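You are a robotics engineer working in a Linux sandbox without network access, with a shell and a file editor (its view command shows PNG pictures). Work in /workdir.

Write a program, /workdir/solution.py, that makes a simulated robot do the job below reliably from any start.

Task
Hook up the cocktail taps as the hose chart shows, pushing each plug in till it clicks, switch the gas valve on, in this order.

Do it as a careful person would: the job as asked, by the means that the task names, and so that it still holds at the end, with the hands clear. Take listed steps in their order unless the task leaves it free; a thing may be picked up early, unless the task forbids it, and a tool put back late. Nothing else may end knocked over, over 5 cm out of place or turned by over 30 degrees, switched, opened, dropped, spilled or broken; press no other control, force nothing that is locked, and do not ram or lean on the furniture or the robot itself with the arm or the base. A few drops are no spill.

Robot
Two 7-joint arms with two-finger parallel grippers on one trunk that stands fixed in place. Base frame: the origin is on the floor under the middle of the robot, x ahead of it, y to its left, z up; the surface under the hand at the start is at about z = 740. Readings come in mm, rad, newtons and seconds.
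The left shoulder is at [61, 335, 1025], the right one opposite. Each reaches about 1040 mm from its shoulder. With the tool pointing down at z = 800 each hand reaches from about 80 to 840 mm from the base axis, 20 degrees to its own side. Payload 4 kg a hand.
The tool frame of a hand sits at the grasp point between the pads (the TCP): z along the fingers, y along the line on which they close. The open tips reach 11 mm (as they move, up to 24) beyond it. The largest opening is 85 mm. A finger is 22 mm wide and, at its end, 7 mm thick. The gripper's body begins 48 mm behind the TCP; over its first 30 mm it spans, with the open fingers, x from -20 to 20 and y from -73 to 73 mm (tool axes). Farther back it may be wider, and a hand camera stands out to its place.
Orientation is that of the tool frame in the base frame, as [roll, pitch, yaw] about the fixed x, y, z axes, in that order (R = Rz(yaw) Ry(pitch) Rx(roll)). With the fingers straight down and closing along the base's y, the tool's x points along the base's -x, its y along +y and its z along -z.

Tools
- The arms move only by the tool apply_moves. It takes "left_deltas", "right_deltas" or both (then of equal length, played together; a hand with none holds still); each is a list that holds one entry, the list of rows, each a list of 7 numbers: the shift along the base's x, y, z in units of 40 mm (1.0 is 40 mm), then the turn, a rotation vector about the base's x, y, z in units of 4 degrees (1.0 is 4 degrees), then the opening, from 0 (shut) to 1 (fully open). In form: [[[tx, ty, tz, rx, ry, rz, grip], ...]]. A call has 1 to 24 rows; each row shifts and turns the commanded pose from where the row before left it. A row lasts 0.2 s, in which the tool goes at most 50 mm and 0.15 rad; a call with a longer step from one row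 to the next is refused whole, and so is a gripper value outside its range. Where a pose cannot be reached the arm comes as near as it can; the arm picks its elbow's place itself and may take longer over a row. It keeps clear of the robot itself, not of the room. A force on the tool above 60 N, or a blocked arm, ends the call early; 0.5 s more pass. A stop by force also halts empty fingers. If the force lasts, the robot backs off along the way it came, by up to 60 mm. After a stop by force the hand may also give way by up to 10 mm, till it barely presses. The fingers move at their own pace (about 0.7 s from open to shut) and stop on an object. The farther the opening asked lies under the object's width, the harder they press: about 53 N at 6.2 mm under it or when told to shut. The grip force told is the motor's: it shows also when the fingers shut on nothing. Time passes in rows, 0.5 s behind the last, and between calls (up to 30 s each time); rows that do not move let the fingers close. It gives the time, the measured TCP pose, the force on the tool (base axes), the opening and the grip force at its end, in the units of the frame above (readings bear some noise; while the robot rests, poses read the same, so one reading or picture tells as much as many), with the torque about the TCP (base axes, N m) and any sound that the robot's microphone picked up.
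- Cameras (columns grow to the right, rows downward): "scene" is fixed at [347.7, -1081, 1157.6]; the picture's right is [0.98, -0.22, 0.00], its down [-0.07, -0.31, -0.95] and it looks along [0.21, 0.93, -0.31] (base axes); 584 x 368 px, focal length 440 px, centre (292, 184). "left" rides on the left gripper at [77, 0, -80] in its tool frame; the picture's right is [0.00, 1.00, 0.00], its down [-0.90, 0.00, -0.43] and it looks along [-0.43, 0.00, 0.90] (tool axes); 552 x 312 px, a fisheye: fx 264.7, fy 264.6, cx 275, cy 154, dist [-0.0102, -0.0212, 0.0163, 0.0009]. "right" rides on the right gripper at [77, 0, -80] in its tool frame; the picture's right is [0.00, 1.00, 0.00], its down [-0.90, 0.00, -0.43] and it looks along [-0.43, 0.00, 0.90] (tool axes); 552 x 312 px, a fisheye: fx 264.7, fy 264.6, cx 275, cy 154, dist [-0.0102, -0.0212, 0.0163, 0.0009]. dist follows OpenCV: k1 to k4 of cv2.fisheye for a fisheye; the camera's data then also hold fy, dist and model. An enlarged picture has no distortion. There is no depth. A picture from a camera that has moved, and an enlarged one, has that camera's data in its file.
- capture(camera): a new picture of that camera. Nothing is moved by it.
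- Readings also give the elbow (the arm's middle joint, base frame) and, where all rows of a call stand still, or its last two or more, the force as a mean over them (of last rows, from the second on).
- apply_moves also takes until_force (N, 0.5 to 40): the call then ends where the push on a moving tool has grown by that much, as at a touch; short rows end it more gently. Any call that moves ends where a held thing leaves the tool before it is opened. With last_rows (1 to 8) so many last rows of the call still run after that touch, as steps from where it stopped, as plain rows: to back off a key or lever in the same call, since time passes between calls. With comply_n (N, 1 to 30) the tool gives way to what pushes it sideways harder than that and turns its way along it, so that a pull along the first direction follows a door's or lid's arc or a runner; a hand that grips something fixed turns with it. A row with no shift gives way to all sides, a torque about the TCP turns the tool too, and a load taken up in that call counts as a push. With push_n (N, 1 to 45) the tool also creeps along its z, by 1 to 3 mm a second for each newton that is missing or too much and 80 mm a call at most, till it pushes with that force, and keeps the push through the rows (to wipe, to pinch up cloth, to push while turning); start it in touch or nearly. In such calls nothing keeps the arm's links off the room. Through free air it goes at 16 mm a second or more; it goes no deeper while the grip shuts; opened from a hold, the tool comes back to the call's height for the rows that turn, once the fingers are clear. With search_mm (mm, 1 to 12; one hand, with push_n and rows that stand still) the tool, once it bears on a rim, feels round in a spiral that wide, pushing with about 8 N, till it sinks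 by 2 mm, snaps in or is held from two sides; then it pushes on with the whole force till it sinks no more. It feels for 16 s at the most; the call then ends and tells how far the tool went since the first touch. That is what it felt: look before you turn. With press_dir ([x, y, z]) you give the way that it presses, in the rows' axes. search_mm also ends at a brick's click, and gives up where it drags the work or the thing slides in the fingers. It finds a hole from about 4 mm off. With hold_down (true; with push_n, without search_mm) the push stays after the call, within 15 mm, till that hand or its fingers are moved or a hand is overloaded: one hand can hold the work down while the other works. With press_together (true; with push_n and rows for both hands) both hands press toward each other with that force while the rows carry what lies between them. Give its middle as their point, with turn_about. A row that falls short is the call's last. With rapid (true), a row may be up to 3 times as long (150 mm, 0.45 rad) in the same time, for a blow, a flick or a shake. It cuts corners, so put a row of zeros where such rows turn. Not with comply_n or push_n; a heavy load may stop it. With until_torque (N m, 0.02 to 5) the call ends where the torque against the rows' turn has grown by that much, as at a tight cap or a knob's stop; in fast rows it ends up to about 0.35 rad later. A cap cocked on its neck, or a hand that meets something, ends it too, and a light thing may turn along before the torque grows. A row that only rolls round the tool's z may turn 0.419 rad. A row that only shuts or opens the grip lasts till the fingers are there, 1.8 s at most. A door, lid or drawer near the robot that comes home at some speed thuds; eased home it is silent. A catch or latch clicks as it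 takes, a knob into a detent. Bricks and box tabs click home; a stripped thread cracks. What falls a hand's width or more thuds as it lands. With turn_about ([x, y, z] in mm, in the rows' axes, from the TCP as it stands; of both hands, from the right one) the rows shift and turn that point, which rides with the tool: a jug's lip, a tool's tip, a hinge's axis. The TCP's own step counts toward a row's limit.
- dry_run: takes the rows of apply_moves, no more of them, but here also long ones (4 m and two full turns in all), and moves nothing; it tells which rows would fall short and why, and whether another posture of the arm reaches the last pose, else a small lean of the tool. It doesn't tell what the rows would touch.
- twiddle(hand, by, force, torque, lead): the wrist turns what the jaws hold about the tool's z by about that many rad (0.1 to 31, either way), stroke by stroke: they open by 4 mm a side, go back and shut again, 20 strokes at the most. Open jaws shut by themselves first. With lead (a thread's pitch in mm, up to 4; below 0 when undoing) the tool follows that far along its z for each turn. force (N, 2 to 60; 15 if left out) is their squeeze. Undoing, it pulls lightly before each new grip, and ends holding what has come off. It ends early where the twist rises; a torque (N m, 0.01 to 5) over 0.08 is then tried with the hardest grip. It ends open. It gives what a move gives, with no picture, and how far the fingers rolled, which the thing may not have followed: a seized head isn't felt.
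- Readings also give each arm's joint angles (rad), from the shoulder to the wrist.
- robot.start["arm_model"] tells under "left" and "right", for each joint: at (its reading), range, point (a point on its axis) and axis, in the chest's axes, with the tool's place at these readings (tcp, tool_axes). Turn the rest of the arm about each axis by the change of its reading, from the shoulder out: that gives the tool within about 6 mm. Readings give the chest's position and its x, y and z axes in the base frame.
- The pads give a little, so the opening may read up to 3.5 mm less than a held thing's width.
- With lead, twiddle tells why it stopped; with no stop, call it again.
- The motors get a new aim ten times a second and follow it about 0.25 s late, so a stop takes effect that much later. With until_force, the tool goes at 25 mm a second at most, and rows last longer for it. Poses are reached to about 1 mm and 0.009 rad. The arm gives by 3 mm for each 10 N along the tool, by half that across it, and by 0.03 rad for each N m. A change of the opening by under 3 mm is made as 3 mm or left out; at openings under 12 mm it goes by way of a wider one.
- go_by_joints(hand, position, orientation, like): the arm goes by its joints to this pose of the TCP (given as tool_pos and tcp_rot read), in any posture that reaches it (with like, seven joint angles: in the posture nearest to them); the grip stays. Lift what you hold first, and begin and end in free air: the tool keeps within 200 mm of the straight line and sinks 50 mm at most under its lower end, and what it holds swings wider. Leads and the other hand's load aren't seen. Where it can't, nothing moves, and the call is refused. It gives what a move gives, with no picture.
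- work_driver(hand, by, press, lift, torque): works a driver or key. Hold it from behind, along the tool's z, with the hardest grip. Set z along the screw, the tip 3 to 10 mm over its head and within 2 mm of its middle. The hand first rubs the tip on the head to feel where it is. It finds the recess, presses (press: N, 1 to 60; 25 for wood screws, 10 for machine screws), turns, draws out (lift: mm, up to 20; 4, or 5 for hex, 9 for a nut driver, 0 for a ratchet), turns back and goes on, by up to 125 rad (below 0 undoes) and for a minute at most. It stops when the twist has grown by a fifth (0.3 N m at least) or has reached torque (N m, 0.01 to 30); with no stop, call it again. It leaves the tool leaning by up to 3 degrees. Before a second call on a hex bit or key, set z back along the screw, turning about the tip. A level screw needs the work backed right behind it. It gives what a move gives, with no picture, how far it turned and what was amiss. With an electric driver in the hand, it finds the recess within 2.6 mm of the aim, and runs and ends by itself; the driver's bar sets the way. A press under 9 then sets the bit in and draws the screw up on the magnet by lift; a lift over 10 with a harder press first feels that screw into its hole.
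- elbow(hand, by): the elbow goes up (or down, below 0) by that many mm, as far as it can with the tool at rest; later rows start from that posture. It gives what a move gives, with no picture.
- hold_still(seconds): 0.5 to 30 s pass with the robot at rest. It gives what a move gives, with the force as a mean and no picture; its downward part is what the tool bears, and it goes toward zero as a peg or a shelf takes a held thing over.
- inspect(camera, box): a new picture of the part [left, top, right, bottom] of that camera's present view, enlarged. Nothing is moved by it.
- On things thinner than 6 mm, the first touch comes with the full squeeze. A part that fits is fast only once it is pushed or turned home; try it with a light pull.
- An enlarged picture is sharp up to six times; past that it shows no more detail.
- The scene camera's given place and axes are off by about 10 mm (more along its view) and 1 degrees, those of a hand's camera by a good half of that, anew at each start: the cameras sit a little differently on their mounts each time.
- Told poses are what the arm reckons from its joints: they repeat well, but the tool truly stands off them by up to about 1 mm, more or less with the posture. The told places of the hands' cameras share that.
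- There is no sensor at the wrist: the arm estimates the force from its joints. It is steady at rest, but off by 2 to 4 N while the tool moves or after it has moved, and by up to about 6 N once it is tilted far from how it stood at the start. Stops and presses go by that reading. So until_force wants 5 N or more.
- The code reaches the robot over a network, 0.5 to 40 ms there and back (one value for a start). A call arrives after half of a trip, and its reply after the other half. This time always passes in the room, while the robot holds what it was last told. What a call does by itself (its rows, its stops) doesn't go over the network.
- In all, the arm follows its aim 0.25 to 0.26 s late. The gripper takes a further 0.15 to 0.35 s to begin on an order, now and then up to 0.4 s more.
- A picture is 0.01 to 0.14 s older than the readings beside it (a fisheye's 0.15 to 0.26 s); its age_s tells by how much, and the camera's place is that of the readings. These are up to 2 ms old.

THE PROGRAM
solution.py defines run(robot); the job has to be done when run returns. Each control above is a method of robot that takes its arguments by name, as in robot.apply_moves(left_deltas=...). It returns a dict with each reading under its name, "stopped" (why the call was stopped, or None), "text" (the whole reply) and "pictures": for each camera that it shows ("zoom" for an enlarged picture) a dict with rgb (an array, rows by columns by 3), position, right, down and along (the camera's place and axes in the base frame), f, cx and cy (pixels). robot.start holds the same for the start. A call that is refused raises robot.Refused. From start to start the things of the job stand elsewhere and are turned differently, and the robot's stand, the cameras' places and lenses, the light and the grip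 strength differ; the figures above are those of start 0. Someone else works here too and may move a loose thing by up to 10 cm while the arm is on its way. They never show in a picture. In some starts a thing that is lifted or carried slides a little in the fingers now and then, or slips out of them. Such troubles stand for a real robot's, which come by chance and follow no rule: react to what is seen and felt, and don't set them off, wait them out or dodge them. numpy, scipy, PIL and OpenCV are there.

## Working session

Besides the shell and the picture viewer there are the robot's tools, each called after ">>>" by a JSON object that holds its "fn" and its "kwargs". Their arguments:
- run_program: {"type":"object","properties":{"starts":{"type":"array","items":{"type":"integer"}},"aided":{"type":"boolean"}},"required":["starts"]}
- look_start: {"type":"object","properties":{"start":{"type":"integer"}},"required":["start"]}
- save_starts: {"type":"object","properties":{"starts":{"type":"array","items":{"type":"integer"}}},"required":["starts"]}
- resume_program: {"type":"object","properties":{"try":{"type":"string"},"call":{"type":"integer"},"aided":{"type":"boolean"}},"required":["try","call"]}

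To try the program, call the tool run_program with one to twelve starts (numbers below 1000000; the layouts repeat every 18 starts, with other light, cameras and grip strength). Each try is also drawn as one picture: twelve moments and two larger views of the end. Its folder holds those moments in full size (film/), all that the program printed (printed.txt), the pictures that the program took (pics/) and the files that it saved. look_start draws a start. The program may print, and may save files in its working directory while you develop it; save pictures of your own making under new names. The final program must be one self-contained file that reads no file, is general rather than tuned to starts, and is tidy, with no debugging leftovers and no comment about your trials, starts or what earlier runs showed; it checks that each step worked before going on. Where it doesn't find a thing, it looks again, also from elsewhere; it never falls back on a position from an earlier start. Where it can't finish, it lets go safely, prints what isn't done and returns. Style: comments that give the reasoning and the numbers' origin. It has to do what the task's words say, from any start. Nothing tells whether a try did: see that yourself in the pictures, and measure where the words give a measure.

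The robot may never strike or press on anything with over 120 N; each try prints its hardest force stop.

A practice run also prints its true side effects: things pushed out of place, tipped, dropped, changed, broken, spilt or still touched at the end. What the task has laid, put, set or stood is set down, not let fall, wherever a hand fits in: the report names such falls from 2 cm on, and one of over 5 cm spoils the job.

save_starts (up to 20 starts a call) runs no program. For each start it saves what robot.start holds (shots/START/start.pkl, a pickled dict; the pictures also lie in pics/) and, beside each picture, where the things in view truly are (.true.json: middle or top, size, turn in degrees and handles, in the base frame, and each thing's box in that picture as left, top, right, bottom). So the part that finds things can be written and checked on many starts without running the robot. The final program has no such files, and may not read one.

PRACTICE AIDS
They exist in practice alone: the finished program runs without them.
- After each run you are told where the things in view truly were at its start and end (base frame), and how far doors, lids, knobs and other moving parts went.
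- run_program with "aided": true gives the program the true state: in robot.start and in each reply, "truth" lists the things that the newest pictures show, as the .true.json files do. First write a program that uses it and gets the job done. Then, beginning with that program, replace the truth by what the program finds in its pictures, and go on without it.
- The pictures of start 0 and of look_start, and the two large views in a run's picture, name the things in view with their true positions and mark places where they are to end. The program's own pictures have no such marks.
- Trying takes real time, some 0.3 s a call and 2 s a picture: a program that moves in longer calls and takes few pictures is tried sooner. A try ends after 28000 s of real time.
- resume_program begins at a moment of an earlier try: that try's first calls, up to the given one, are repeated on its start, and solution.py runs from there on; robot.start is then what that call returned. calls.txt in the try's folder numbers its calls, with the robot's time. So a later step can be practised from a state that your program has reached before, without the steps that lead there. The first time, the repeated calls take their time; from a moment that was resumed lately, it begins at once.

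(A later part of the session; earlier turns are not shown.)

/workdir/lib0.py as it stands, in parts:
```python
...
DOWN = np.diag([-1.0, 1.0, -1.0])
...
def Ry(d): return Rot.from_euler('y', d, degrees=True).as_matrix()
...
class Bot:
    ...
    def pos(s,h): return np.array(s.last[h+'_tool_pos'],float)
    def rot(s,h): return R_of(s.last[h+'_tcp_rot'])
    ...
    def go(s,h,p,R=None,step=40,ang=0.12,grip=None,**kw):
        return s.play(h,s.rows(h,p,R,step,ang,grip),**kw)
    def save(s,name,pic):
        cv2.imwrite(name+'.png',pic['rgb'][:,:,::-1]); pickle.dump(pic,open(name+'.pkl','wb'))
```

>>> {"fn": "run_program", "kwargs": {"starts": [0], "aided": true}}

```text
start 0: the program ran to its end; ended at 13 s after 19 calls; force stops 0; side effects: none; picture: runs/002_start0/film.png
truly, at the start (base frame, mm): red hose middle [481.0, -24.0, 744.0]; red plug middle [451.0, 252.0, 748.0], turned 5.0 degrees; red plug middle [510.0, -300.0, 748.0], turned 6.0 degrees; red hose middle [425.0, -66.0, 744.0]; red plug middle [390.0, 209.0, 748.0], turned 5.0 degrees; red plug middle [497.0, -333.0, 748.0], turned -159.0 degrees; white hose middle [531.0, -102.0, 744.0]; white plug middle [476.0, 170.0, 748.0], turned 11.0 degrees; white plug middle [585.0, -374.0, 748.0], turned 3.0 degrees; white hose middle [434.0, -263.0, 745.0]; white plug middle [447.0, 13.0, 748.0], turned -11.0 degrees; white plug middle [455.0, -539.0, 748.0], turned -171.0 degrees; white hose middle [361.0, -153.0, 744.0]; white plug middle [358.0, 125.0, 748.0], turned 0.0 degrees; white plug middle [364.0, -430.0, 748.0], turned -16.0 degrees; gas valve middle [656.0, 190.0, 876.0], turned to 0.0 degrees (shut 0.0, open 90.0)
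truly, at the end (base frame, mm): red hose middle [481.0, -24.0, 744.0]; red plug middle [451.0, 252.0, 748.0], turned 5.0 degrees; red plug middle [510.0, -300.0, 748.0], turned 6.0 degrees; red hose middle [425.0, -66.0, 744.0]; red plug middle [390.0, 209.0, 748.0], turned 5.0 degrees; red plug middle [497.0, -333.0, 748.0], turned -159.0 degrees; white hose middle [531.0, -102.0, 744.0]; white plug middle [476.0, 170.0, 748.0], turned 11.0 degrees; white plug middle [585.0, -374.0, 748.0], turned 3.0 degrees; white hose middle [434.0, -263.0, 745.0]; white plug middle [447.0, 13.0, 748.0], turned -11.0 degrees; white plug middle [455.0, -539.0, 748.0], turned -171.0 degrees; white hose middle [361.0, -153.0, 744.0]; white plug middle [358.0, 125.0, 748.0], turned 0.0 degrees; white plug middle [364.0, -430.0, 748.0], turned -16.0 degrees; gas valve middle [656.0, 190.0, 876.0], turned to 0.0 degrees (shut 0.0, open 90.0)
truly, parts that move: gas valve turns from 0 (shut) to 90 (open) degrees: 0 at the start, 0 to 0 on the way, 0 at the end
/workdir/runs/002_start0
<class 'list'> [{'name': 'red hose', 'centre': [481.0, -24.0, 744.0], 'corners': [[454.0, 227.0, 748.0], [507.0, -275.0, 748.0], [507.0, -275.0, 748.0], [454.0, 227.0, 748.0]], 'top_z': 749.0}, {'name': 'red plug', 'centre': [451.0, 252.0, 748.0], 'size': [16.0, 16.0, 55.0], 'yaw': 5.0, 'tilt': 90, 'foot_top_z': [
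time_s: 1.6
left_tool_pos: [449.0, 98.8, 1095.2]
left_tcp_rot: [3.141, 0.0, 3.142]
left_ft_force: [-0.8, -0.7, 0.3]
left_torque: [0.06, -0.06, 0.05]
left_finger_gap: 85.2
left_grip_force: 0.1
left_joint angles: [0.255, 0.37, -0.429, 1.278, 0.15, 1.525, 2.475]
left_elbow: [206.0, 298.0, 1418.2]
right_tool_pos: [375.7, -430.5, 999.7]
right_tcp_rot: [3.14, 0.003, -3.14]
right_ft_force: [0.0, 1.3, 0.4]
right_torque: [-0.35, 0.16, -0.05]
right_finger_gap: 85.2
right_grip_force: 0.0
right_joint angles: [0.855, 0.297, 1.473, 1.93, -0.321, 1.196, -2.405]
right_elbow: [153.1, -240.0, 1425.0]
right joints allow a turn about the tool's z of: [1.571, -5.76]
chest position: [-0.1, 0.1, 1024.5]
chest axes: [[1.0, 0.0, 0.0], [0.0, 1.0, -0.0001], [0.0, 0.0001, 1.0]] [] 2.032111167907715
time_s: 3.7
left_tool_pos: [456.9, -110.5, 1050.1]
left_tcp_rot: [-3.136, 0.964, -3.137]
left_ft_force: [1.9, 0.9, -1.2]
left_torque: [-0.12, 0.22, -0.04]
left_finger_gap: 85.2
left_grip_force: 0.0
left_joint angles: [1.086, 0.508, -0.251, 1.642, 1.251, 1.122, 1.175]
left_elbow: [159.1, 153.1, 1393.0]
right_tool_pos: [376.0, -430.6, 999.8]
right_tcp_rot: [-3.14, 0.0, -3.14]
right_ft_force: [0.0, 0.9, -0.2]
right_torque: [-0.36, 0.03, -0.17]
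right_finger_gap: 85.2
right_grip_force: 0.0
right_joint angles: [0.852, 0.302, 1.47, 1.927, -0.321, 1.201, -2.407]
right_elbow: [154.8, -238.9, 1425.1]
left joints allow a turn about the tool's z of: [1.92, -4.363]
chest position: [-0.0, 0.0, 1024.5]
chest axes: [[1.0, 0.0, -0.0001], [0.0, 1.0, 0.0001], [0.0001, -0.0001, 1.0]] [] 5.153306484222412
taken 6.3177831172943115
1.61 times; it has an f, cx and cy of its own ['zoom'] {'position': array([ 347.2, -112.3, 1031.8]), 'right': array([-0.0011,  1.    , -0.0017]), 'down': array([0.1632, 0.0019, 0.9866]), 'along': array([ 9.866e-01,  8.000e-04, -1.632e-01]), 'f': 426.1, 'cx': 275.8, 'cy': 300.2, 'age_s': 0.215} (552, 552, 3) 7.10832142829895
(552, 552, 3) 10.706432819366455
(552, 552, 3) 13.95505666732788
(552, 552, 3) 18.215080976486206
```

```bash
cd /workdir/runs/002_start0; ls . pics; cat calls.txt | cut -c1-200; python3 -c "
import cv2,numpy as np
r=lambda n:cv2.imread(n+'.png')
cv2.imwrite('../../v/a.png',np.vstack([np.hstack([r('u0'),r('u1'),r('u2')]),np.hstack([r('uz0'),r('uz1'),r('uz2')])]))
cv2.imwrite('../../v/b.png',np.vstack([np.hstack([r('chart'),r('r0'),r('r1')]),np.hstack([r('chartz'),r('rz0'),r('rz1')])]))
"
```

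```text
.:
calls.txt
chart.pkl
chart.png
chartz.pkl
chartz.png
film
film.png
pics
printed.txt
r0.pkl
r0.png
r1.pkl
r1.png
rz0.pkl
rz0.png
rz1.pkl
rz1.png
solution.py
u0.pkl
u0.png
u1.pkl
u1.png
u2.pkl
u2.png
uz0.pkl
uz0.png
uz1.pkl
uz1.png
uz2.pkl
uz2.png

pics:
000_left.json
000_left.png
000_right.json
000_right.png
000_scene.json
000_scene.png
003_left.json
003_left.png
004_zoom.json
004_zoom.png
007_left.json
007_left.png
008_zoom.json
008_zoom.png
010_left.json
010_left.png
011_zoom.json
011_zoom.png
013_left.json
013_left.png
014_zoom.json
014_zoom.png
017_right.json
017_right.png
018_zoom.json
018_zoom.png
020_right.json
020_right.png
021_zoom.json
021_zoom.png
1 1.6 s apply_moves
2 3.7 s apply_moves
3 3.7 s capture
4 3.8 s inspect
5 5.5 s apply_moves
6 5.5 s capture
7 5.6 s inspect
8 6.9 s apply_moves
9 6.9 s capture
10 7.0 s inspect
11 9.1 s apply_moves
12 9.1 s capture
13 9.1 s inspect
14 10.9 s apply_moves
15 10.9 s capture
16 10.9 s inspect
17 12.5 s apply_moves
18 12.5 s capture
19 12.6 s inspect
```

View /workdir/v/a.png

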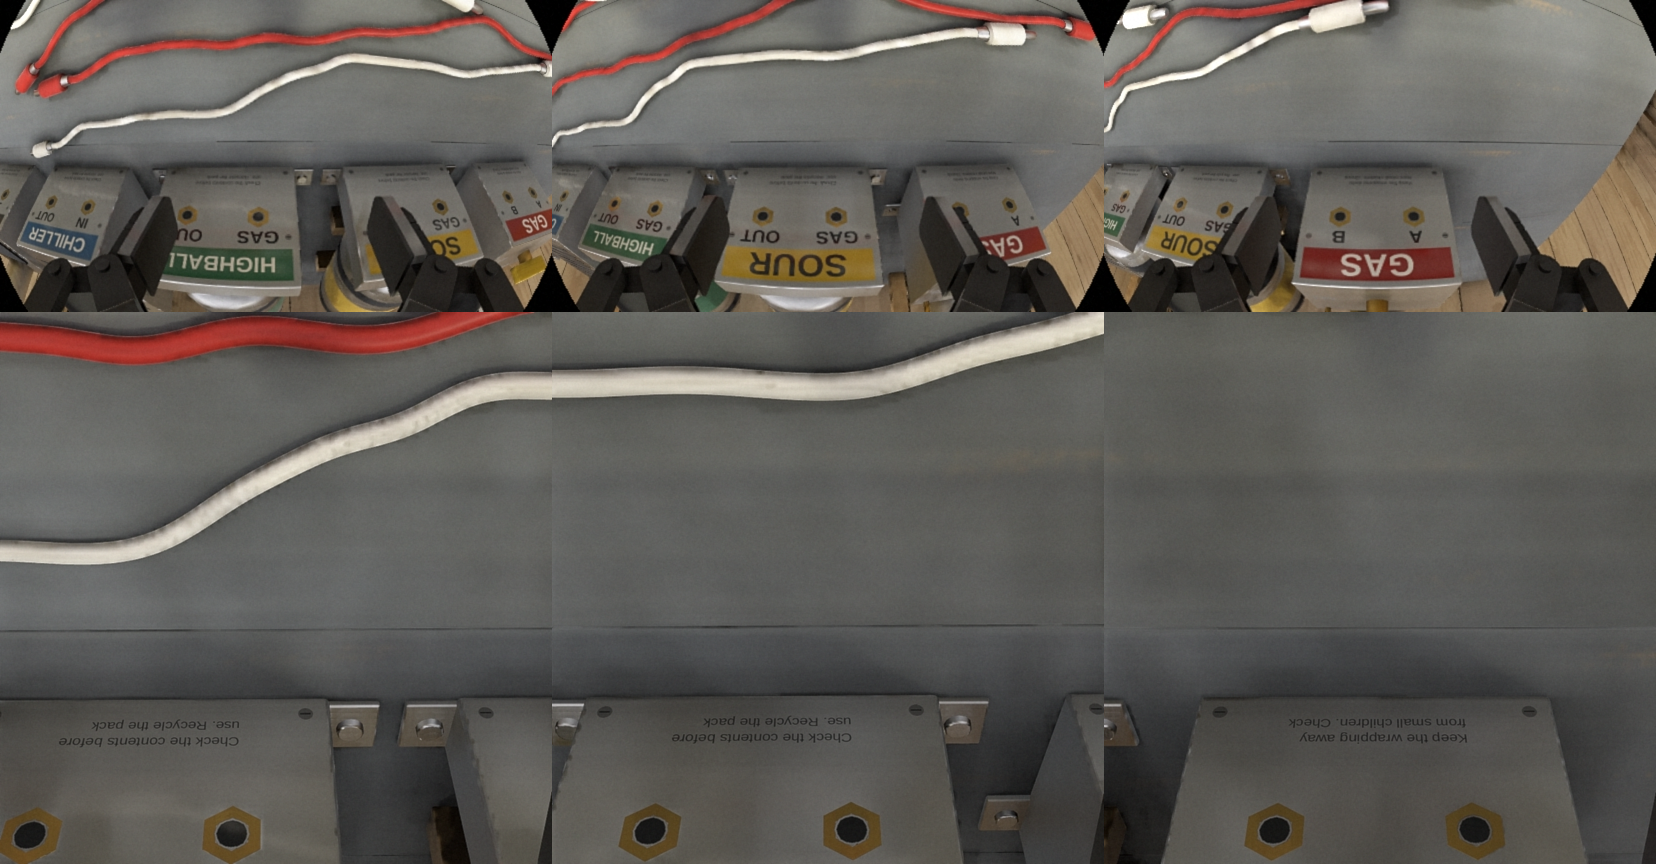

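View /workdir/v/b.png

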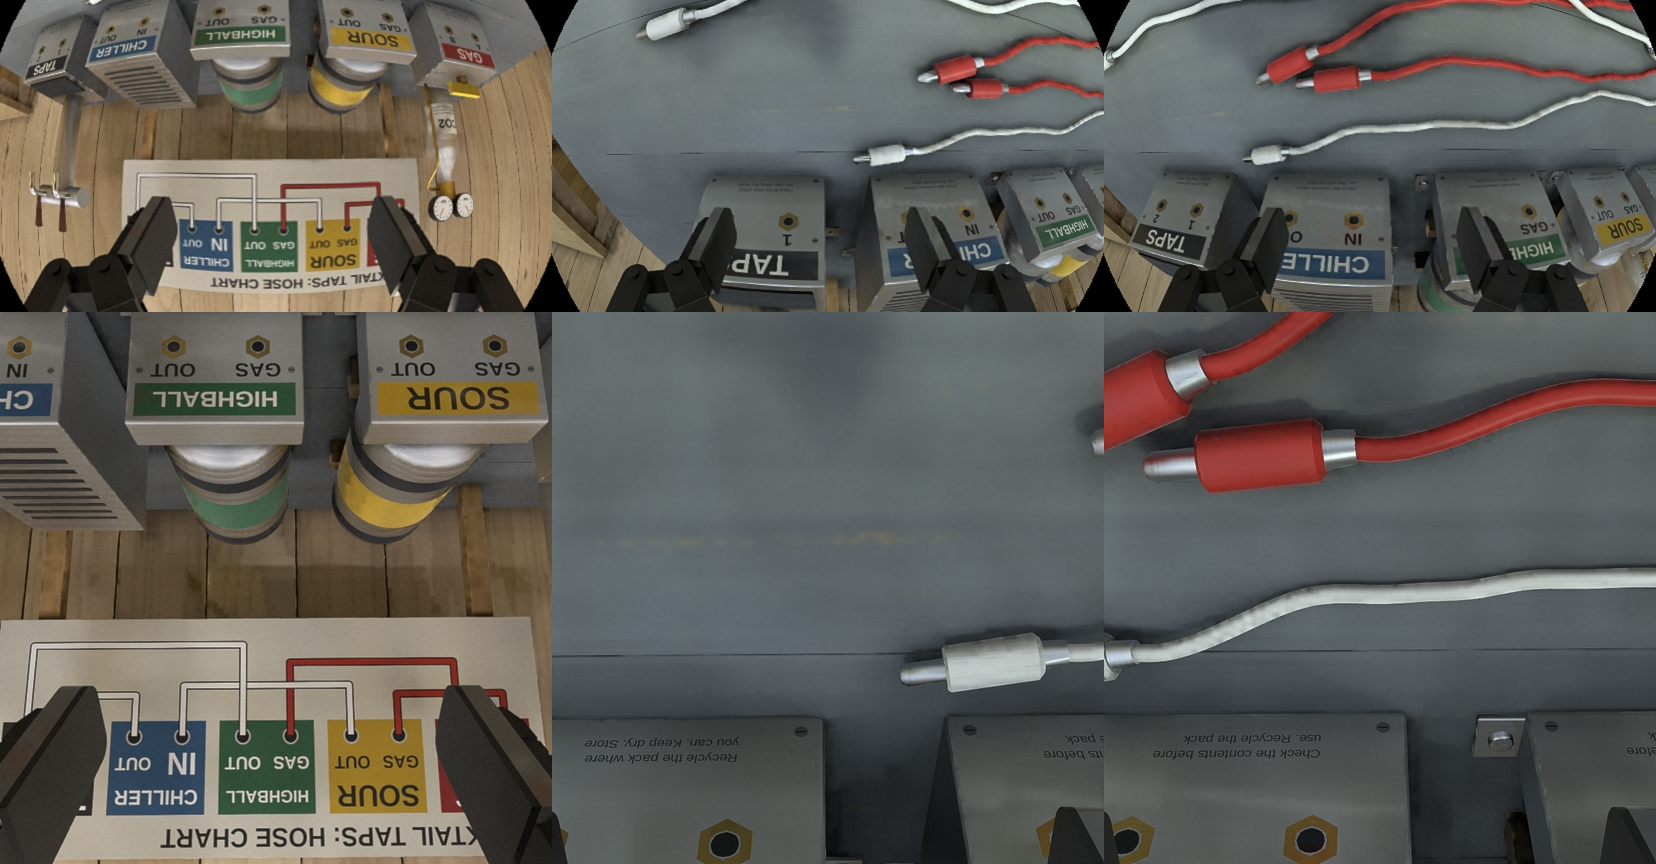

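```bash
cd /workdir; cat > solution.py <<'EOF'
import sys, os, time
sys.path.insert(0,'/workdir')
from lib0 import *
def run(robot):
    b=Bot(robot)
    vx,vy,_=[t for t in robot.start['truth'] if t['name']=='gas valve'][0]['pivot']
    def shot(h,name,box=None):
        if box is None: p=robot.capture(camera=h)['pictures'][h]
        else: p=robot.inspect(camera=h,box=box)['pictures']['zoom']
        p=dict(p); p['tcp']=b.pos(h); p['R']=b.rot(h); p['valve']=(vx,vy)
        b.save(name,p)
    b.go('right',[vx-280,vy-680,1000],DOWN)
    b.go('left',[vx-120,vy-280,1100],Ry(-75)@DOWN)
    shot('left','chart'); shot('left','chartz',[115,40,435,220])
    b.go('left',[vx-150,vy-150,960],Ry(-25)@DOWN)
    shot('left','u0'); shot('left','uz0',[115,40,435,220])
    b.go('left',[vx-250,vy+50,1050],DOWN)
    b.go('right',[vx-150,vy-450,960],Ry(-25)@DOWN)
    shot('right','u1'); shot('right','uz1',[115,40,435,220])
EOF
```

```text
(no output)
```

>>> {"fn": "run_program", "kwargs": {"starts": [0,1,2,3,4,5,6,7,8], "aided": true}}

```text
start 0: the program ran to its end; ended at 11 s after 11 calls; force stops 0; side effects: none; picture: runs/003_start0/film.png
truly, at the start (base frame, mm): red hose middle [481.0, -24.0, 744.0]; red plug middle [451.0, 252.0, 748.0], turned 5.0 degrees; red plug middle [510.0, -300.0, 748.0], turned 6.0 degrees; red hose middle [425.0, -66.0, 744.0]; red plug middle [390.0, 209.0, 748.0], turned 5.0 degrees; red plug middle [497.0, -333.0, 748.0], turned -159.0 degrees; white hose middle [531.0, -102.0, 744.0]; white plug middle [476.0, 170.0, 748.0], turned 11.0 degrees; white plug middle [585.0, -374.0, 748.0], turned 3.0 degrees; white hose middle [434.0, -263.0, 745.0]; white plug middle [447.0, 13.0, 748.0], turned -11.0 degrees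; white plug middle [455.0, -539.0, 748.0], turned -171.0 degrees; white hose middle [361.0, -153.0, 744.0]; white plug middle [358.0, 125.0, 748.0], turned 0.0 degrees; white plug middle [364.0, -430.0, 748.0], turned -16.0 degrees; gas valve middle [656.0, 190.0, 876.0], turned to 0.0 degrees (shut 0.0, open 90.0)
truly, at the end (base frame, mm): red hose middle [481.0, -24.0, 744.0]; red plug middle [451.0, 252.0, 748.0], turned 5.0 degrees; red plug middle [510.0, -300.0, 748.0], turned 6.0 degrees; red hose middle [425.0, -66.0, 744.0]; red plug middle [390.0, 209.0, 748.0], turned 5.0 degrees; red plug middle [497.0, -333.0, 748.0], turned -159.0 degrees; white hose middle [531.0, -102.0, 744.0]; white plug middle [476.0, 170.0, 748.0], turned 11.0 degrees; white plug middle [585.0, -374.0, 748.0], turned 3.0 degrees; white hose middle [434.0, -263.0, 745.0]; white plug middle [447.0, 13.0, 748.0], turned -11.0 degrees; white plug middle [455.0, -539.0, 748.0], turned -171.0 degrees; white hose middle [361.0, -153.0, 744.0]; white plug middle [358.0, 125.0, 748.0], turned 0.0 degrees; white plug middle [364.0, -430.0, 748.0], turned -16.0 degrees; gas valve middle [656.0, 190.0, 876.0], turned to 0.0 degrees (shut 0.0, open 90.0)
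truly, parts that move: gas valve turns from 0 (shut) to 90 (open) degrees: 0 at the start, 0 to 0 on the way, 0 at the end

start 1: the program ran to its end; ended at 11 s after 11 calls; force stops 0; side effects: none; picture: runs/003_start1/film.png
truly, at the start (base frame, mm): red hose middle [558.0, -121.0, 744.0]; red plug middle [540.0, 155.0, 748.0], turned 3.0 degrees; red plug middle [575.0, -398.0, 748.0], turned 3.0 degrees; red hose middle [435.0, -79.0, 744.0]; red plug middle [435.0, 198.0, 748.0], turned 4.0 degrees; red plug middle [444.0, -357.0, 748.0], turned 4.0 degrees; white hose middle [479.0, 37.0, 746.0]; white plug middle [508.0, 313.0, 748.0], turned 175.0 degrees; white plug middle [407.0, -227.0, 748.0], turned -43.0 degrees; white hose middle [465.0, -154.0, 744.0]; white plug middle [459.0, 123.0, 748.0], turned 0.0 degrees; white plug middle [464.0, -430.0, 748.0], turned -5.0 degrees; white hose middle [342.0, -12.0, 744.0]; white plug middle [357.0, 265.0, 748.0], turned -3.0 degrees; white plug middle [327.0, -290.0, 748.0], turned -24.0 degrees; gas valve middle [656.0, 240.0, 876.0], turned to 0.0 degrees (shut 0.0, open 90.0)
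truly, at the end (base frame, mm): red hose middle [558.0, -121.0, 744.0]; red plug middle [540.0, 155.0, 748.0], turned 3.0 degrees; red plug middle [575.0, -398.0, 748.0], turned 3.0 degrees; red hose middle [435.0, -79.0, 744.0]; red plug middle [435.0, 198.0, 748.0], turned 4.0 degrees; red plug middle [444.0, -357.0, 748.0], turned 4.0 degrees; white hose middle [479.0, 37.0, 746.0]; white plug middle [508.0, 313.0, 748.0], turned 175.0 degrees; white plug middle [407.0, -227.0, 748.0], turned -43.0 degrees; white hose middle [465.0, -154.0, 744.0]; white plug middle [459.0, 123.0, 748.0], turned 0.0 degrees; white plug middle [464.0, -430.0, 748.0], turned -5.0 degrees; white hose middle [342.0, -12.0, 744.0]; white plug middle [357.0, 265.0, 748.0], turned -3.0 degrees; white plug middle [327.0, -290.0, 748.0], turned -24.0 degrees; gas valve middle [656.0, 240.0, 876.0], turned to 0.0 degrees (shut 0.0, open 90.0)
truly, parts that move: gas valve turns from 0 (shut) to 90 (open) degrees: 0 at the start, 0 to 0 on the way, 0 at the end

start 2: the program ran to its end; ended at 13 s after 11 calls; force stops 0; side effects: none; picture: runs/003_start2/film.png
truly, at the start (base frame, mm): red hose middle [677.0, -210.0, 744.0]; red plug middle [687.0, 67.0, 748.0], turned -3.0 degrees; red plug middle [667.0, -488.0, 748.0], turned -3.0 degrees; red hose middle [539.0, -112.0, 746.0]; red plug middle [527.0, 163.0, 748.0], turned -171.0 degrees; red plug middle [507.0, -385.0, 748.0], turned -22.0 degrees; white hose middle [617.0, -84.0, 744.0]; white plug middle [631.0, 193.0, 748.0], turned -3.0 degrees; white plug middle [603.0, -361.0, 748.0], turned -25.0 degrees; white hose middle [537.0, -297.0, 744.0]; white plug middle [475.0, -27.0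, 748.0], turned -91.0 degrees; white plug middle [594.0, -568.0, 748.0], turned 8.0 degrees; white hose middle [485.0, -190.0, 744.0]; white plug middle [482.0, 87.0, 748.0], turned 6.0 degrees; white plug middle [469.0, -467.0, 748.0], turned 177.0 degrees; gas valve middle [756.0, 190.0, 876.0], turned to 0.0 degrees (shut 0.0, open 90.0)
truly, at the end (base frame, mm): red hose middle [677.0, -210.0, 744.0]; red plug middle [687.0, 67.0, 748.0], turned -3.0 degrees; red plug middle [667.0, -488.0, 748.0], turned -3.0 degrees; red hose middle [539.0, -112.0, 746.0]; red plug middle [527.0, 163.0, 748.0], turned -171.0 degrees; red plug middle [507.0, -385.0, 748.0], turned -22.0 degrees; white hose middle [617.0, -84.0, 744.0]; white plug middle [631.0, 193.0, 748.0], turned -3.0 degrees; white plug middle [603.0, -361.0, 748.0], turned -25.0 degrees; white hose middle [537.0, -297.0, 744.0]; white plug middle [475.0, -27.0, 748.0], turned -91.0 degrees; white plug middle [594.0, -568.0, 748.0], turned 8.0 degrees; white hose middle [485.0, -190.0, 744.0]; white plug middle [482.0, 87.0, 748.0], turned 6.0 degrees; white plug middle [469.0, -467.0, 748.0], turned 177.0 degrees; gas valve middle [756.0, 190.0, 876.0], turned to 0.0 degrees (shut 0.0, open 90.0)
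truly, parts that move: gas valve turns from 0 (shut) to 90 (open) degrees: 0 at the start, 0 to 0 on the way, 0 at the end

start 3: the program ran to its end; ended at 10 s after 11 calls; force stops 0; side effects: none; picture: runs/003_start3/film.png
truly, at the start (base frame, mm): red hose middle [512.0, 61.0, 745.0]; red plug middle [479.0, 337.0, 748.0], turned 2.0 degrees; red plug middle [564.0, -211.0, 753.0], turned 173.0 degrees; red hose middle [562.0, -166.0, 744.0]; red plug middle [582.0, 111.0, 748.0], turned -5.0 degrees; red plug middle [543.0, -443.0, 748.0], turned -5.0 degrees; white hose middle [531.0, -71.0, 745.0]; white plug middle [577.0, 203.0, 748.0], turned 170.0 degrees; white plug middle [490.0, -346.0, 748.0], turned -10.0 degrees; white hose middle [423.0, -251.0, 744.0]; white plug middle [414.0, 25.0, 748.0], turned -7.0 degrees; white plug middle [460.0, -526.0, 748.0], turned -170.0 degrees; white hose middle [372.0, 15.0, 744.0]; white plug middle [411.0, 289.0, 748.0], turned -8.0 degrees; white plug middle [338.0, -261.0, 748.0], turned -9.0 degrees; gas valve middle [656.0, 240.0, 876.0], turned to 0.0 degrees (shut 0.0, open 90.0)
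truly, at the end (base frame, mm): red hose middle [512.0, 61.0, 745.0]; red plug middle [479.0, 337.0, 748.0], turned 2.0 degrees; red plug middle [564.0, -211.0, 753.0], turned 173.0 degrees; red hose middle [562.0, -166.0, 744.0]; red plug middle [582.0, 111.0, 748.0], turned -5.0 degrees; red plug middle [543.0, -443.0, 748.0], turned -5.0 degrees; white hose middle [531.0, -71.0, 745.0]; white plug middle [577.0, 203.0, 748.0], turned 170.0 degrees; white plug middle [490.0, -346.0, 748.0], turned -10.0 degrees; white hose middle [423.0, -251.0, 744.0]; white plug middle [414.0, 25.0, 748.0], turned -7.0 degrees; white plug middle [460.0, -526.0, 748.0], turned -170.0 degrees; white hose middle [372.0, 15.0, 744.0]; white plug middle [411.0, 289.0, 748.0], turned -8.0 degrees; white plug middle [338.0, -261.0, 748.0], turned -9.0 degrees; gas valve middle [656.0, 240.0, 876.0], turned to 0.0 degrees (shut 0.0, open 90.0)
truly, parts that move: gas valve turns from 0 (shut) to 90 (open) degrees: 0 at the start, 0 to 0 on the way, 0 at the end

start 4: the program ran to its end; ended at 11 s after 11 calls; force stops 0; side effects: none; picture: runs/003_start4/film.png
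truly, at the start (base frame, mm): red hose middle [574.0, -73.0, 745.0]; red plug middle [479.0, 183.0, 748.0], turned 29.0 degrees; red plug middle [609.0, -346.0, 748.0], turned -178.0 degrees; red hose middle [537.0, -218.0, 746.0]; red plug middle [477.0, 52.0, 748.0], turned 139.0 degrees; red plug middle [578.0, -493.0, 749.0], turned -133.0 degrees; white hose middle [605.0, 32.0, 745.0]; white plug middle [642.0, 304.0, 748.0], turned -10.0 degrees; white plug middle [635.0, -238.0, 749.0], turned -9.0 degrees; white hose middle [495.0, -118.0, 744.0]; white plug middle [469.0, 158.0, 748.0], turned 7.0 degrees; white plug middle [523.0, -394.0, 748.0], turned -171.0 degrees; white hose middle [418.0, -52.0, 744.0]; white plug middle [424.0, 225.0, 748.0], turned -1.0 degrees; white plug middle [412.0, -330.0, 748.0], turned -22.0 degrees; gas valve middle [706.0, 240.0, 876.0], turned to 0.0 degrees (shut 0.0, open 90.0)
truly, at the end (base frame, mm): red hose middle [574.0, -73.0, 745.0]; red plug middle [479.0, 183.0, 748.0], turned 29.0 degrees; red plug middle [609.0, -346.0, 748.0], turned -178.0 degrees; red hose middle [537.0, -218.0, 746.0]; red plug middle [477.0, 52.0, 748.0], turned 139.0 degrees; red plug middle [578.0, -493.0, 749.0], turned -133.0 degrees; white hose middle [605.0, 32.0, 745.0]; white plug middle [642.0, 304.0, 748.0], turned -10.0 degrees; white plug middle [635.0, -238.0, 749.0], turned -9.0 degrees; white hose middle [495.0, -118.0, 744.0]; white plug middle [469.0, 158.0, 748.0], turned 7.0 degrees; white plug middle [523.0, -394.0, 748.0], turned -171.0 degrees; white hose middle [418.0, -52.0, 744.0]; white plug middle [424.0, 225.0, 748.0], turned -1.0 degrees; white plug middle [412.0, -330.0, 748.0], turned -22.0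 degrees; gas valve middle [706.0, 240.0, 876.0], turned to 0.0 degrees (shut 0.0, open 90.0)
truly, parts that move: gas valve turns from 0 (shut) to 90 (open) degrees: 0 at the start, 0 to 0 on the way, 0 at the end

start 5: the program ran to its end; ended at 11 s after 11 calls; force stops 0; side effects: none; picture: runs/003_start5/film.png
truly, at the start (base frame, mm): red hose middle [464.0, 15.0, 744.0]; red plug middle [477.0, 292.0, 748.0], turned -5.0 degrees; red plug middle [449.0, -262.0, 748.0], turned -6.0 degrees; red hose middle [391.0, -246.0, 744.0]; red plug middle [352.0, 28.0, 748.0], turned 5.0 degrees; red plug middle [440.0, -519.0, 748.0], turned 6.0 degrees; white hose middle [388.0, -97.0, 747.0]; white plug middle [501.0, 152.0, 747.0], turned -13.0 degrees; white plug middle [222.0, -318.0, 748.0], turned 142.0 degrees; white hose middle [383.0, -209.0, 748.0]; white plug middle [304.0, 53.0, 747.0], turned 22.0 degrees; white plug middle [396.0, -484.0, 748.0], turned 176.0 degrees; white hose middle [251.0, -174.0, 744.0]; white plug middle [264.0, 103.0, 748.0], turned -3.0 degrees; white plug middle [237.0, -451.0, 748.0], turned -180.0 degrees; gas valve middle [556.0, 190.0, 876.0], turned to 0.0 degrees (shut 0.0, open 90.0)
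truly, at the end (base frame, mm): red hose middle [464.0, 15.0, 744.0]; red plug middle [477.0, 292.0, 748.0], turned -5.0 degrees; red plug middle [449.0, -262.0, 748.0], turned -6.0 degrees; red hose middle [391.0, -246.0, 744.0]; red plug middle [352.0, 28.0, 748.0], turned 5.0 degrees; red plug middle [440.0, -519.0, 748.0], turned 6.0 degrees; white hose middle [388.0, -97.0, 747.0]; white plug middle [501.0, 152.0, 747.0], turned -13.0 degrees; white plug middle [222.0, -318.0, 748.0], turned 142.0 degrees; white hose middle [383.0, -209.0, 748.0]; white plug middle [304.0, 53.0, 747.0], turned 22.0 degrees; white plug middle [396.0, -484.0, 748.0], turned 176.0 degrees; white hose middle [251.0, -174.0, 744.0]; white plug middle [264.0, 103.0, 748.0], turned -3.0 degrees; white plug middle [237.0, -451.0, 748.0], turned -180.0 degrees; gas valve middle [556.0, 190.0, 876.0], turned to 0.0 degrees (shut 0.0, open 90.0)
truly, parts that move: gas valve turns from 0 (shut) to 90 (open) degrees: 0 at the start, 0 to 0 on the way, 0 at the end

start 6: the program ran to its end; ended at 14 s after 11 calls; force stops 0; side effects: none; picture: runs/003_start6/film.png
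truly, at the start (base frame, mm): red hose middle [446.0, 168.0, 744.0]; red plug middle [394.0, 441.0, 748.0], turned 11.0 degrees; red plug middle [497.0, -105.0, 748.0], turned 10.0 degrees; red hose middle [416.0, -61.0, 744.0]; red plug middle [382.0, 213.0, 748.0], turned -163.0 degrees; red plug middle [424.0, -339.0, 748.0], turned 1.0 degrees; white hose middle [527.0, 10.0, 744.0]; white plug middle [532.0, 287.0, 748.0], turned -1.0 degrees; white plug middle [521.0, -268.0, 748.0], turned -15.0 degrees; white hose middle [348.0, -143.0, 744.0]; white plug middle [350.0, 134.0, 748.0], turned -1.0 degrees; white plug middle [346.0, -421.0, 748.0], turned -21.0 degrees; white hose middle [319.0, 46.0, 744.0]; white plug middle [344.0, 322.0, 748.0], turned -5.0 degrees; white plug middle [294.0, -230.0, 748.0], turned -26.0 degrees; gas valve middle [606.0, 340.0, 876.0], turned to 0.0 degrees (shut 0.0, open 90.0)
truly, at the end (base frame, mm): red hose middle [446.0, 168.0, 744.0]; red plug middle [394.0, 441.0, 748.0], turned 11.0 degrees; red plug middle [497.0, -105.0, 748.0], turned 10.0 degrees; red hose middle [416.0, -61.0, 744.0]; red plug middle [382.0, 213.0, 748.0], turned -163.0 degrees; red plug middle [424.0, -339.0, 748.0], turned 1.0 degrees; white hose middle [527.0, 10.0, 744.0]; white plug middle [532.0, 287.0, 748.0], turned -1.0 degrees; white plug middle [521.0, -268.0, 748.0], turned -15.0 degrees; white hose middle [348.0, -143.0, 744.0]; white plug middle [350.0, 134.0, 748.0], turned -1.0 degrees; white plug middle [346.0, -421.0, 748.0], turned -21.0 degrees; white hose middle [319.0, 46.0, 744.0]; white plug middle [344.0, 322.0, 748.0], turned -5.0 degrees; white plug middle [294.0, -230.0, 748.0], turned -26.0 degrees; gas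 valve middle [606.0, 340.0, 876.0], turned to 0.0 degrees (shut 0.0, open 90.0)
truly, parts that move: gas valve turns from 0 (shut) to 90 (open) degrees: 0 at the start, 0 to 0 on the way, 0 at the end

start 7: the program ran to its end; ended at 14 s after 11 calls; force stops 0; side effects: none; picture: runs/003_start7/film.png
truly, at the start (base frame, mm): red hose middle [518.0, 130.0, 744.0]; red plug middle [512.0, 408.0, 748.0], turned 1.0 degrees; red plug middle [524.0, -147.0, 748.0], turned 0.0 degrees; red hose middle [443.0, -111.0, 744.0]; red plug middle [389.0, 161.0, 748.0], turned 11.0 degrees; red plug middle [496.0, -383.0, 748.0], turned 10.0 degrees; white hose middle [385.0, 2.0, 744.0]; white plug middle [343.0, 276.0, 748.0], turned 9.0 degrees; white plug middle [427.0, -272.0, 748.0], turned -11.0 degrees; white hose middle [368.0, -130.0, 744.0]; white plug middle [333.0, 145.0, 748.0], turned 7.0 degrees; white plug middle [402.0, -406.0, 748.0], turned -13.0 degrees; white hose middle [295.0, -2.0, 744.0]; white plug middle [289.0, 275.0, 748.0], turned 1.0 degrees; white plug middle [300.0, -280.0, 748.0], turned -19.0 degrees; gas valve middle [606.0, 290.0, 876.0], turned to 0.0 degrees (shut 0.0, open 90.0)
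truly, at the end (base frame, mm): red hose middle [518.0, 130.0, 744.0]; red plug middle [512.0, 408.0, 748.0], turned 1.0 degrees; red plug middle [524.0, -147.0, 748.0], turned 0.0 degrees; red hose middle [443.0, -111.0, 744.0]; red plug middle [389.0, 161.0, 748.0], turned 11.0 degrees; red plug middle [496.0, -383.0, 748.0], turned 10.0 degrees; white hose middle [385.0, 2.0, 744.0]; white plug middle [343.0, 276.0, 748.0], turned 9.0 degrees; white plug middle [427.0, -272.0, 748.0], turned -11.0 degrees; white hose middle [368.0, -130.0, 744.0]; white plug middle [333.0, 145.0, 748.0], turned 7.0 degrees; white plug middle [402.0, -406.0, 748.0], turned -13.0 degrees; white hose middle [295.0, -2.0, 744.0]; white plug middle [289.0, 275.0, 748.0], turned 1.0 degrees; white plug middle [300.0, -280.0, 748.0], turned -19.0 degrees; gas valve middle [606.0, 290.0, 876.0], turned to 0.0 degrees (shut 0.0, open 90.0)
truly, parts that move: gas valve turns from 0 (shut) to 90 (open) degrees: 0 at the start, 0 to 0 on the way, 0 at the end

start 8: the program ran to its end; ended at 14 s after 11 calls; force stops 0; side effects: none; picture: runs/003_start8/film.png
truly, at the start (base frame, mm): red hose middle [514.0, 153.0, 744.0]; red plug middle [517.0, 431.0, 748.0], turned -1.0 degrees; red plug middle [512.0, -124.0, 748.0], turned -1.0 degrees; red hose middle [562.0, 64.0, 744.0]; red plug middle [578.0, 341.0, 748.0], turned -4.0 degrees; red plug middle [545.0, -213.0, 748.0], turned -4.0 degrees; white hose middle [474.0, -1.0, 744.0]; white plug middle [469.0, 276.0, 748.0], turned 1.0 degrees; white plug middle [479.0, -279.0, 748.0], turned -18.0 degrees; white hose middle [404.0, -27.0, 744.0]; white plug middle [403.0, 251.0, 748.0], turned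 0.0 degrees; white plug middle [404.0, -304.0, 748.0], turned -20.0 degrees; white hose middle [356.0, 51.0, 744.0]; white plug middle [381.0, 327.0, 748.0], turned -5.0 degrees; white plug middle [330.0, -226.0, 748.0], turned -26.0 degrees; gas valve middle [656.0, 340.0, 876.0], turned to 0.0 degrees (shut 0.0, open 90.0)
truly, at the end (base frame, mm): red hose middle [514.0, 153.0, 744.0]; red plug middle [517.0, 431.0, 748.0], turned -1.0 degrees; red plug middle [512.0, -124.0, 748.0], turned -1.0 degrees; red hose middle [562.0, 64.0, 744.0]; red plug middle [578.0, 341.0, 748.0], turned -4.0 degrees; red plug middle [545.0, -213.0, 748.0], turned -4.0 degrees; white hose middle [474.0, -1.0, 744.0]; white plug middle [469.0, 276.0, 748.0], turned 1.0 degrees; white plug middle [479.0, -279.0, 748.0], turned -18.0 degrees; white hose middle [404.0, -27.0, 744.0]; white plug middle [403.0, 251.0, 748.0], turned 0.0 degrees; white plug middle [404.0, -304.0, 748.0], turned -20.0 degrees; white hose middle [356.0, 51.0, 744.0]; white plug middle [381.0, 327.0, 748.0], turned -5.0 degrees; white plug middle [330.0, -226.0, 748.0], turned -26.0 degrees; gas valve middle [656.0, 340.0, 876.0], turned to 0.0 degrees (shut 0.0, open 90.0)
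truly, parts that move: gas valve turns from 0 (shut) to 90 (open) degrees: 0 at the start, 0 to 0 on the way, 0 at the end
```

```bash
cd /workdir; python3 -c "
import cv2,numpy as np
r=lambda i,n:cv2.imread(f'runs/003_start{i}/{n}.png')[::-1,::-1]
ims=[r(i,'chartz')[100:420] for i in range(9)]
cv2.imwrite('v/a.png',np.vstack([np.hstack(ims[k:k+3]) for k in (0,3,6)]))
ims=[r(i,n) for i in (1,3,5) for n in ('chart','u0','u1')]
cv2.imwrite('v/b.png',np.vstack([np.hstack(ims[k:k+3]) for k in (0,3,6)]))
"
```

```text
(no output)
```

View /workdir/v/a.png

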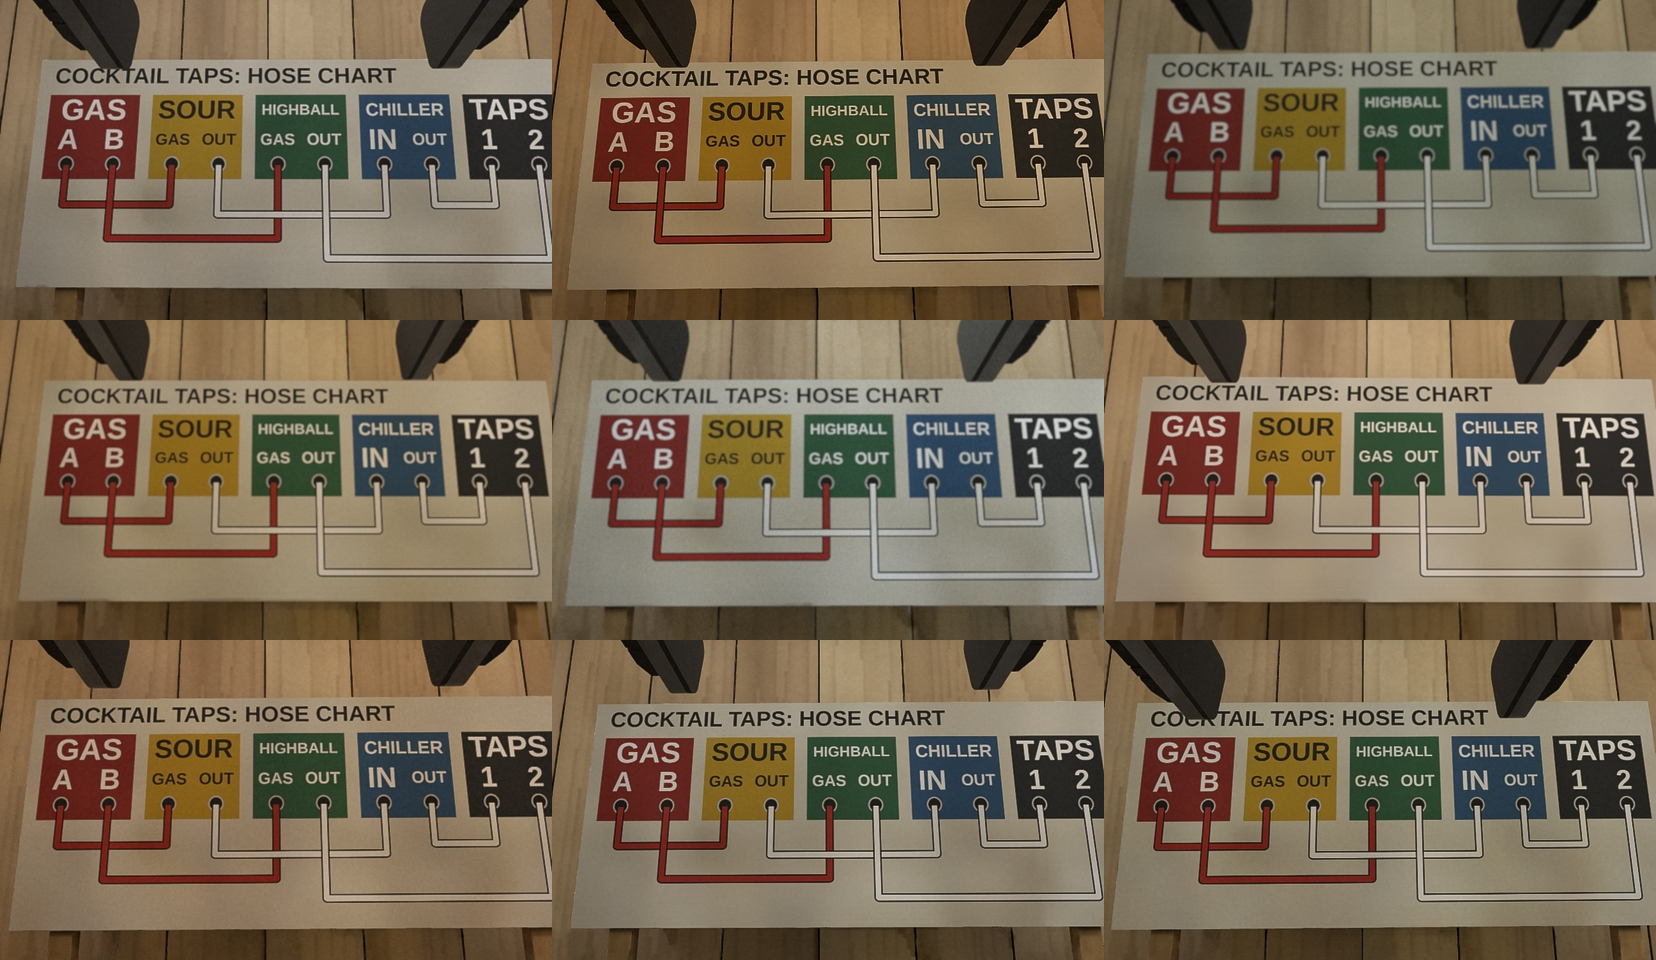

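View /workdir/v/b.png

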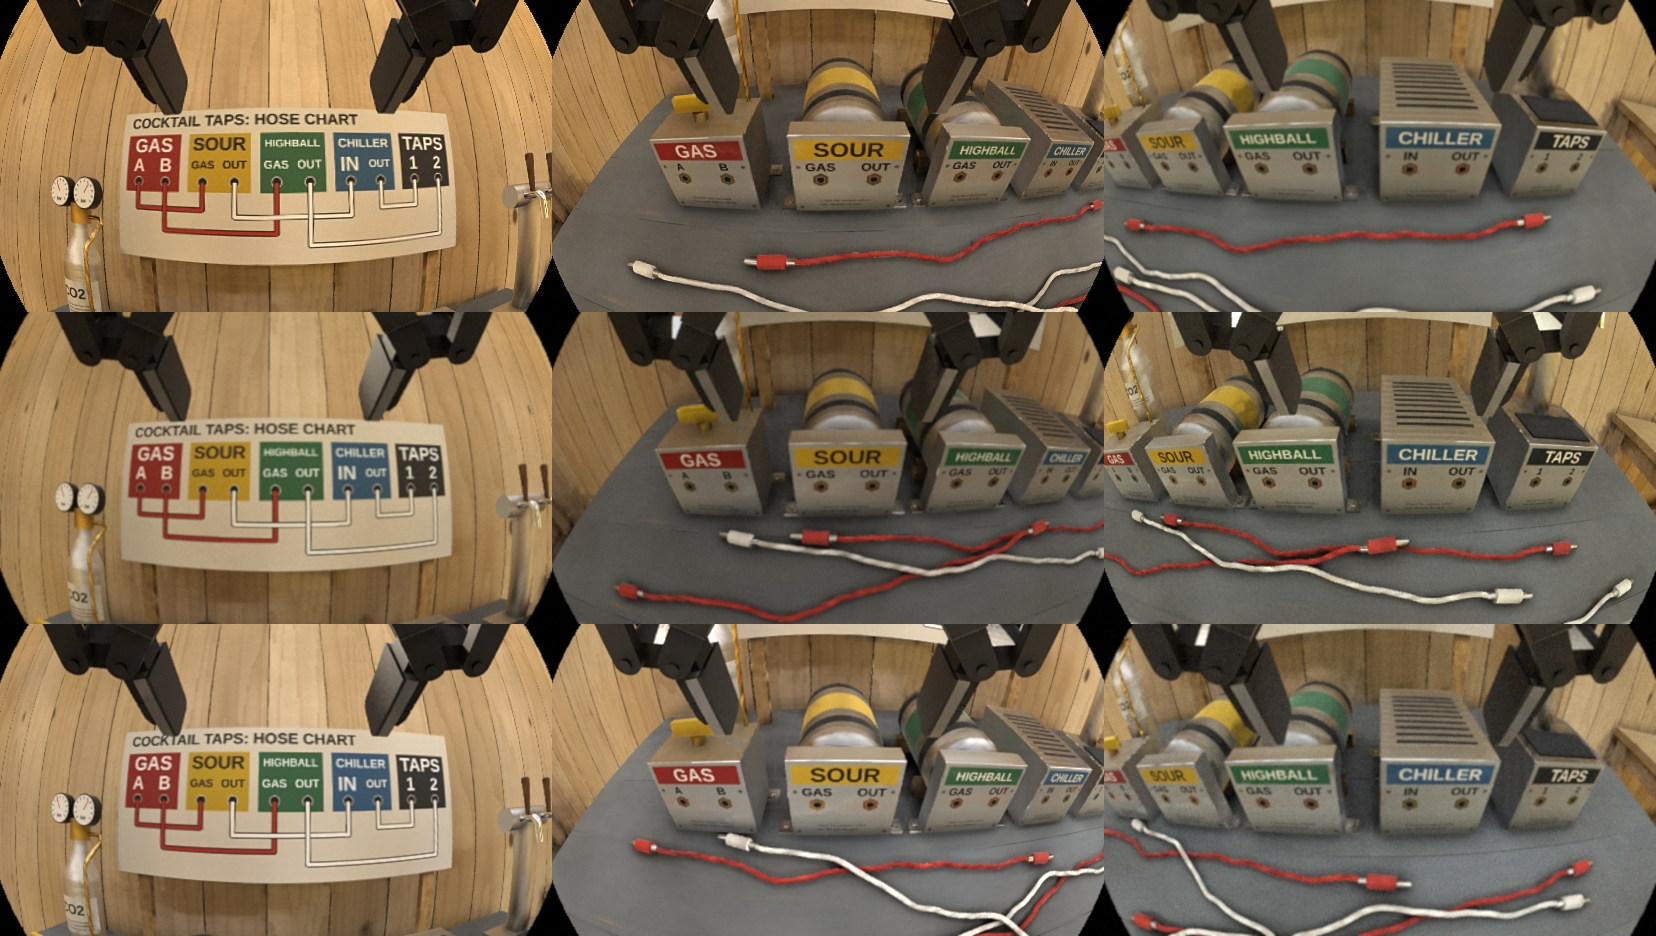

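```bash
cd /workdir; python3 -c "
import cv2,numpy as np
r=lambda i,n:cv2.imread(f'runs/003_start{i}/{n}.png')[::-1,::-1]
ims=[r(i,'uz0')[230:400] for i in range(9)]+[r(i,'uz1')[230:400] for i in range(9)]
cv2.imwrite('v/a.png',np.vstack([np.hstack(ims[k:k+3]) for k in range(0,18,3)]))
"
```

```text
(no output)
```

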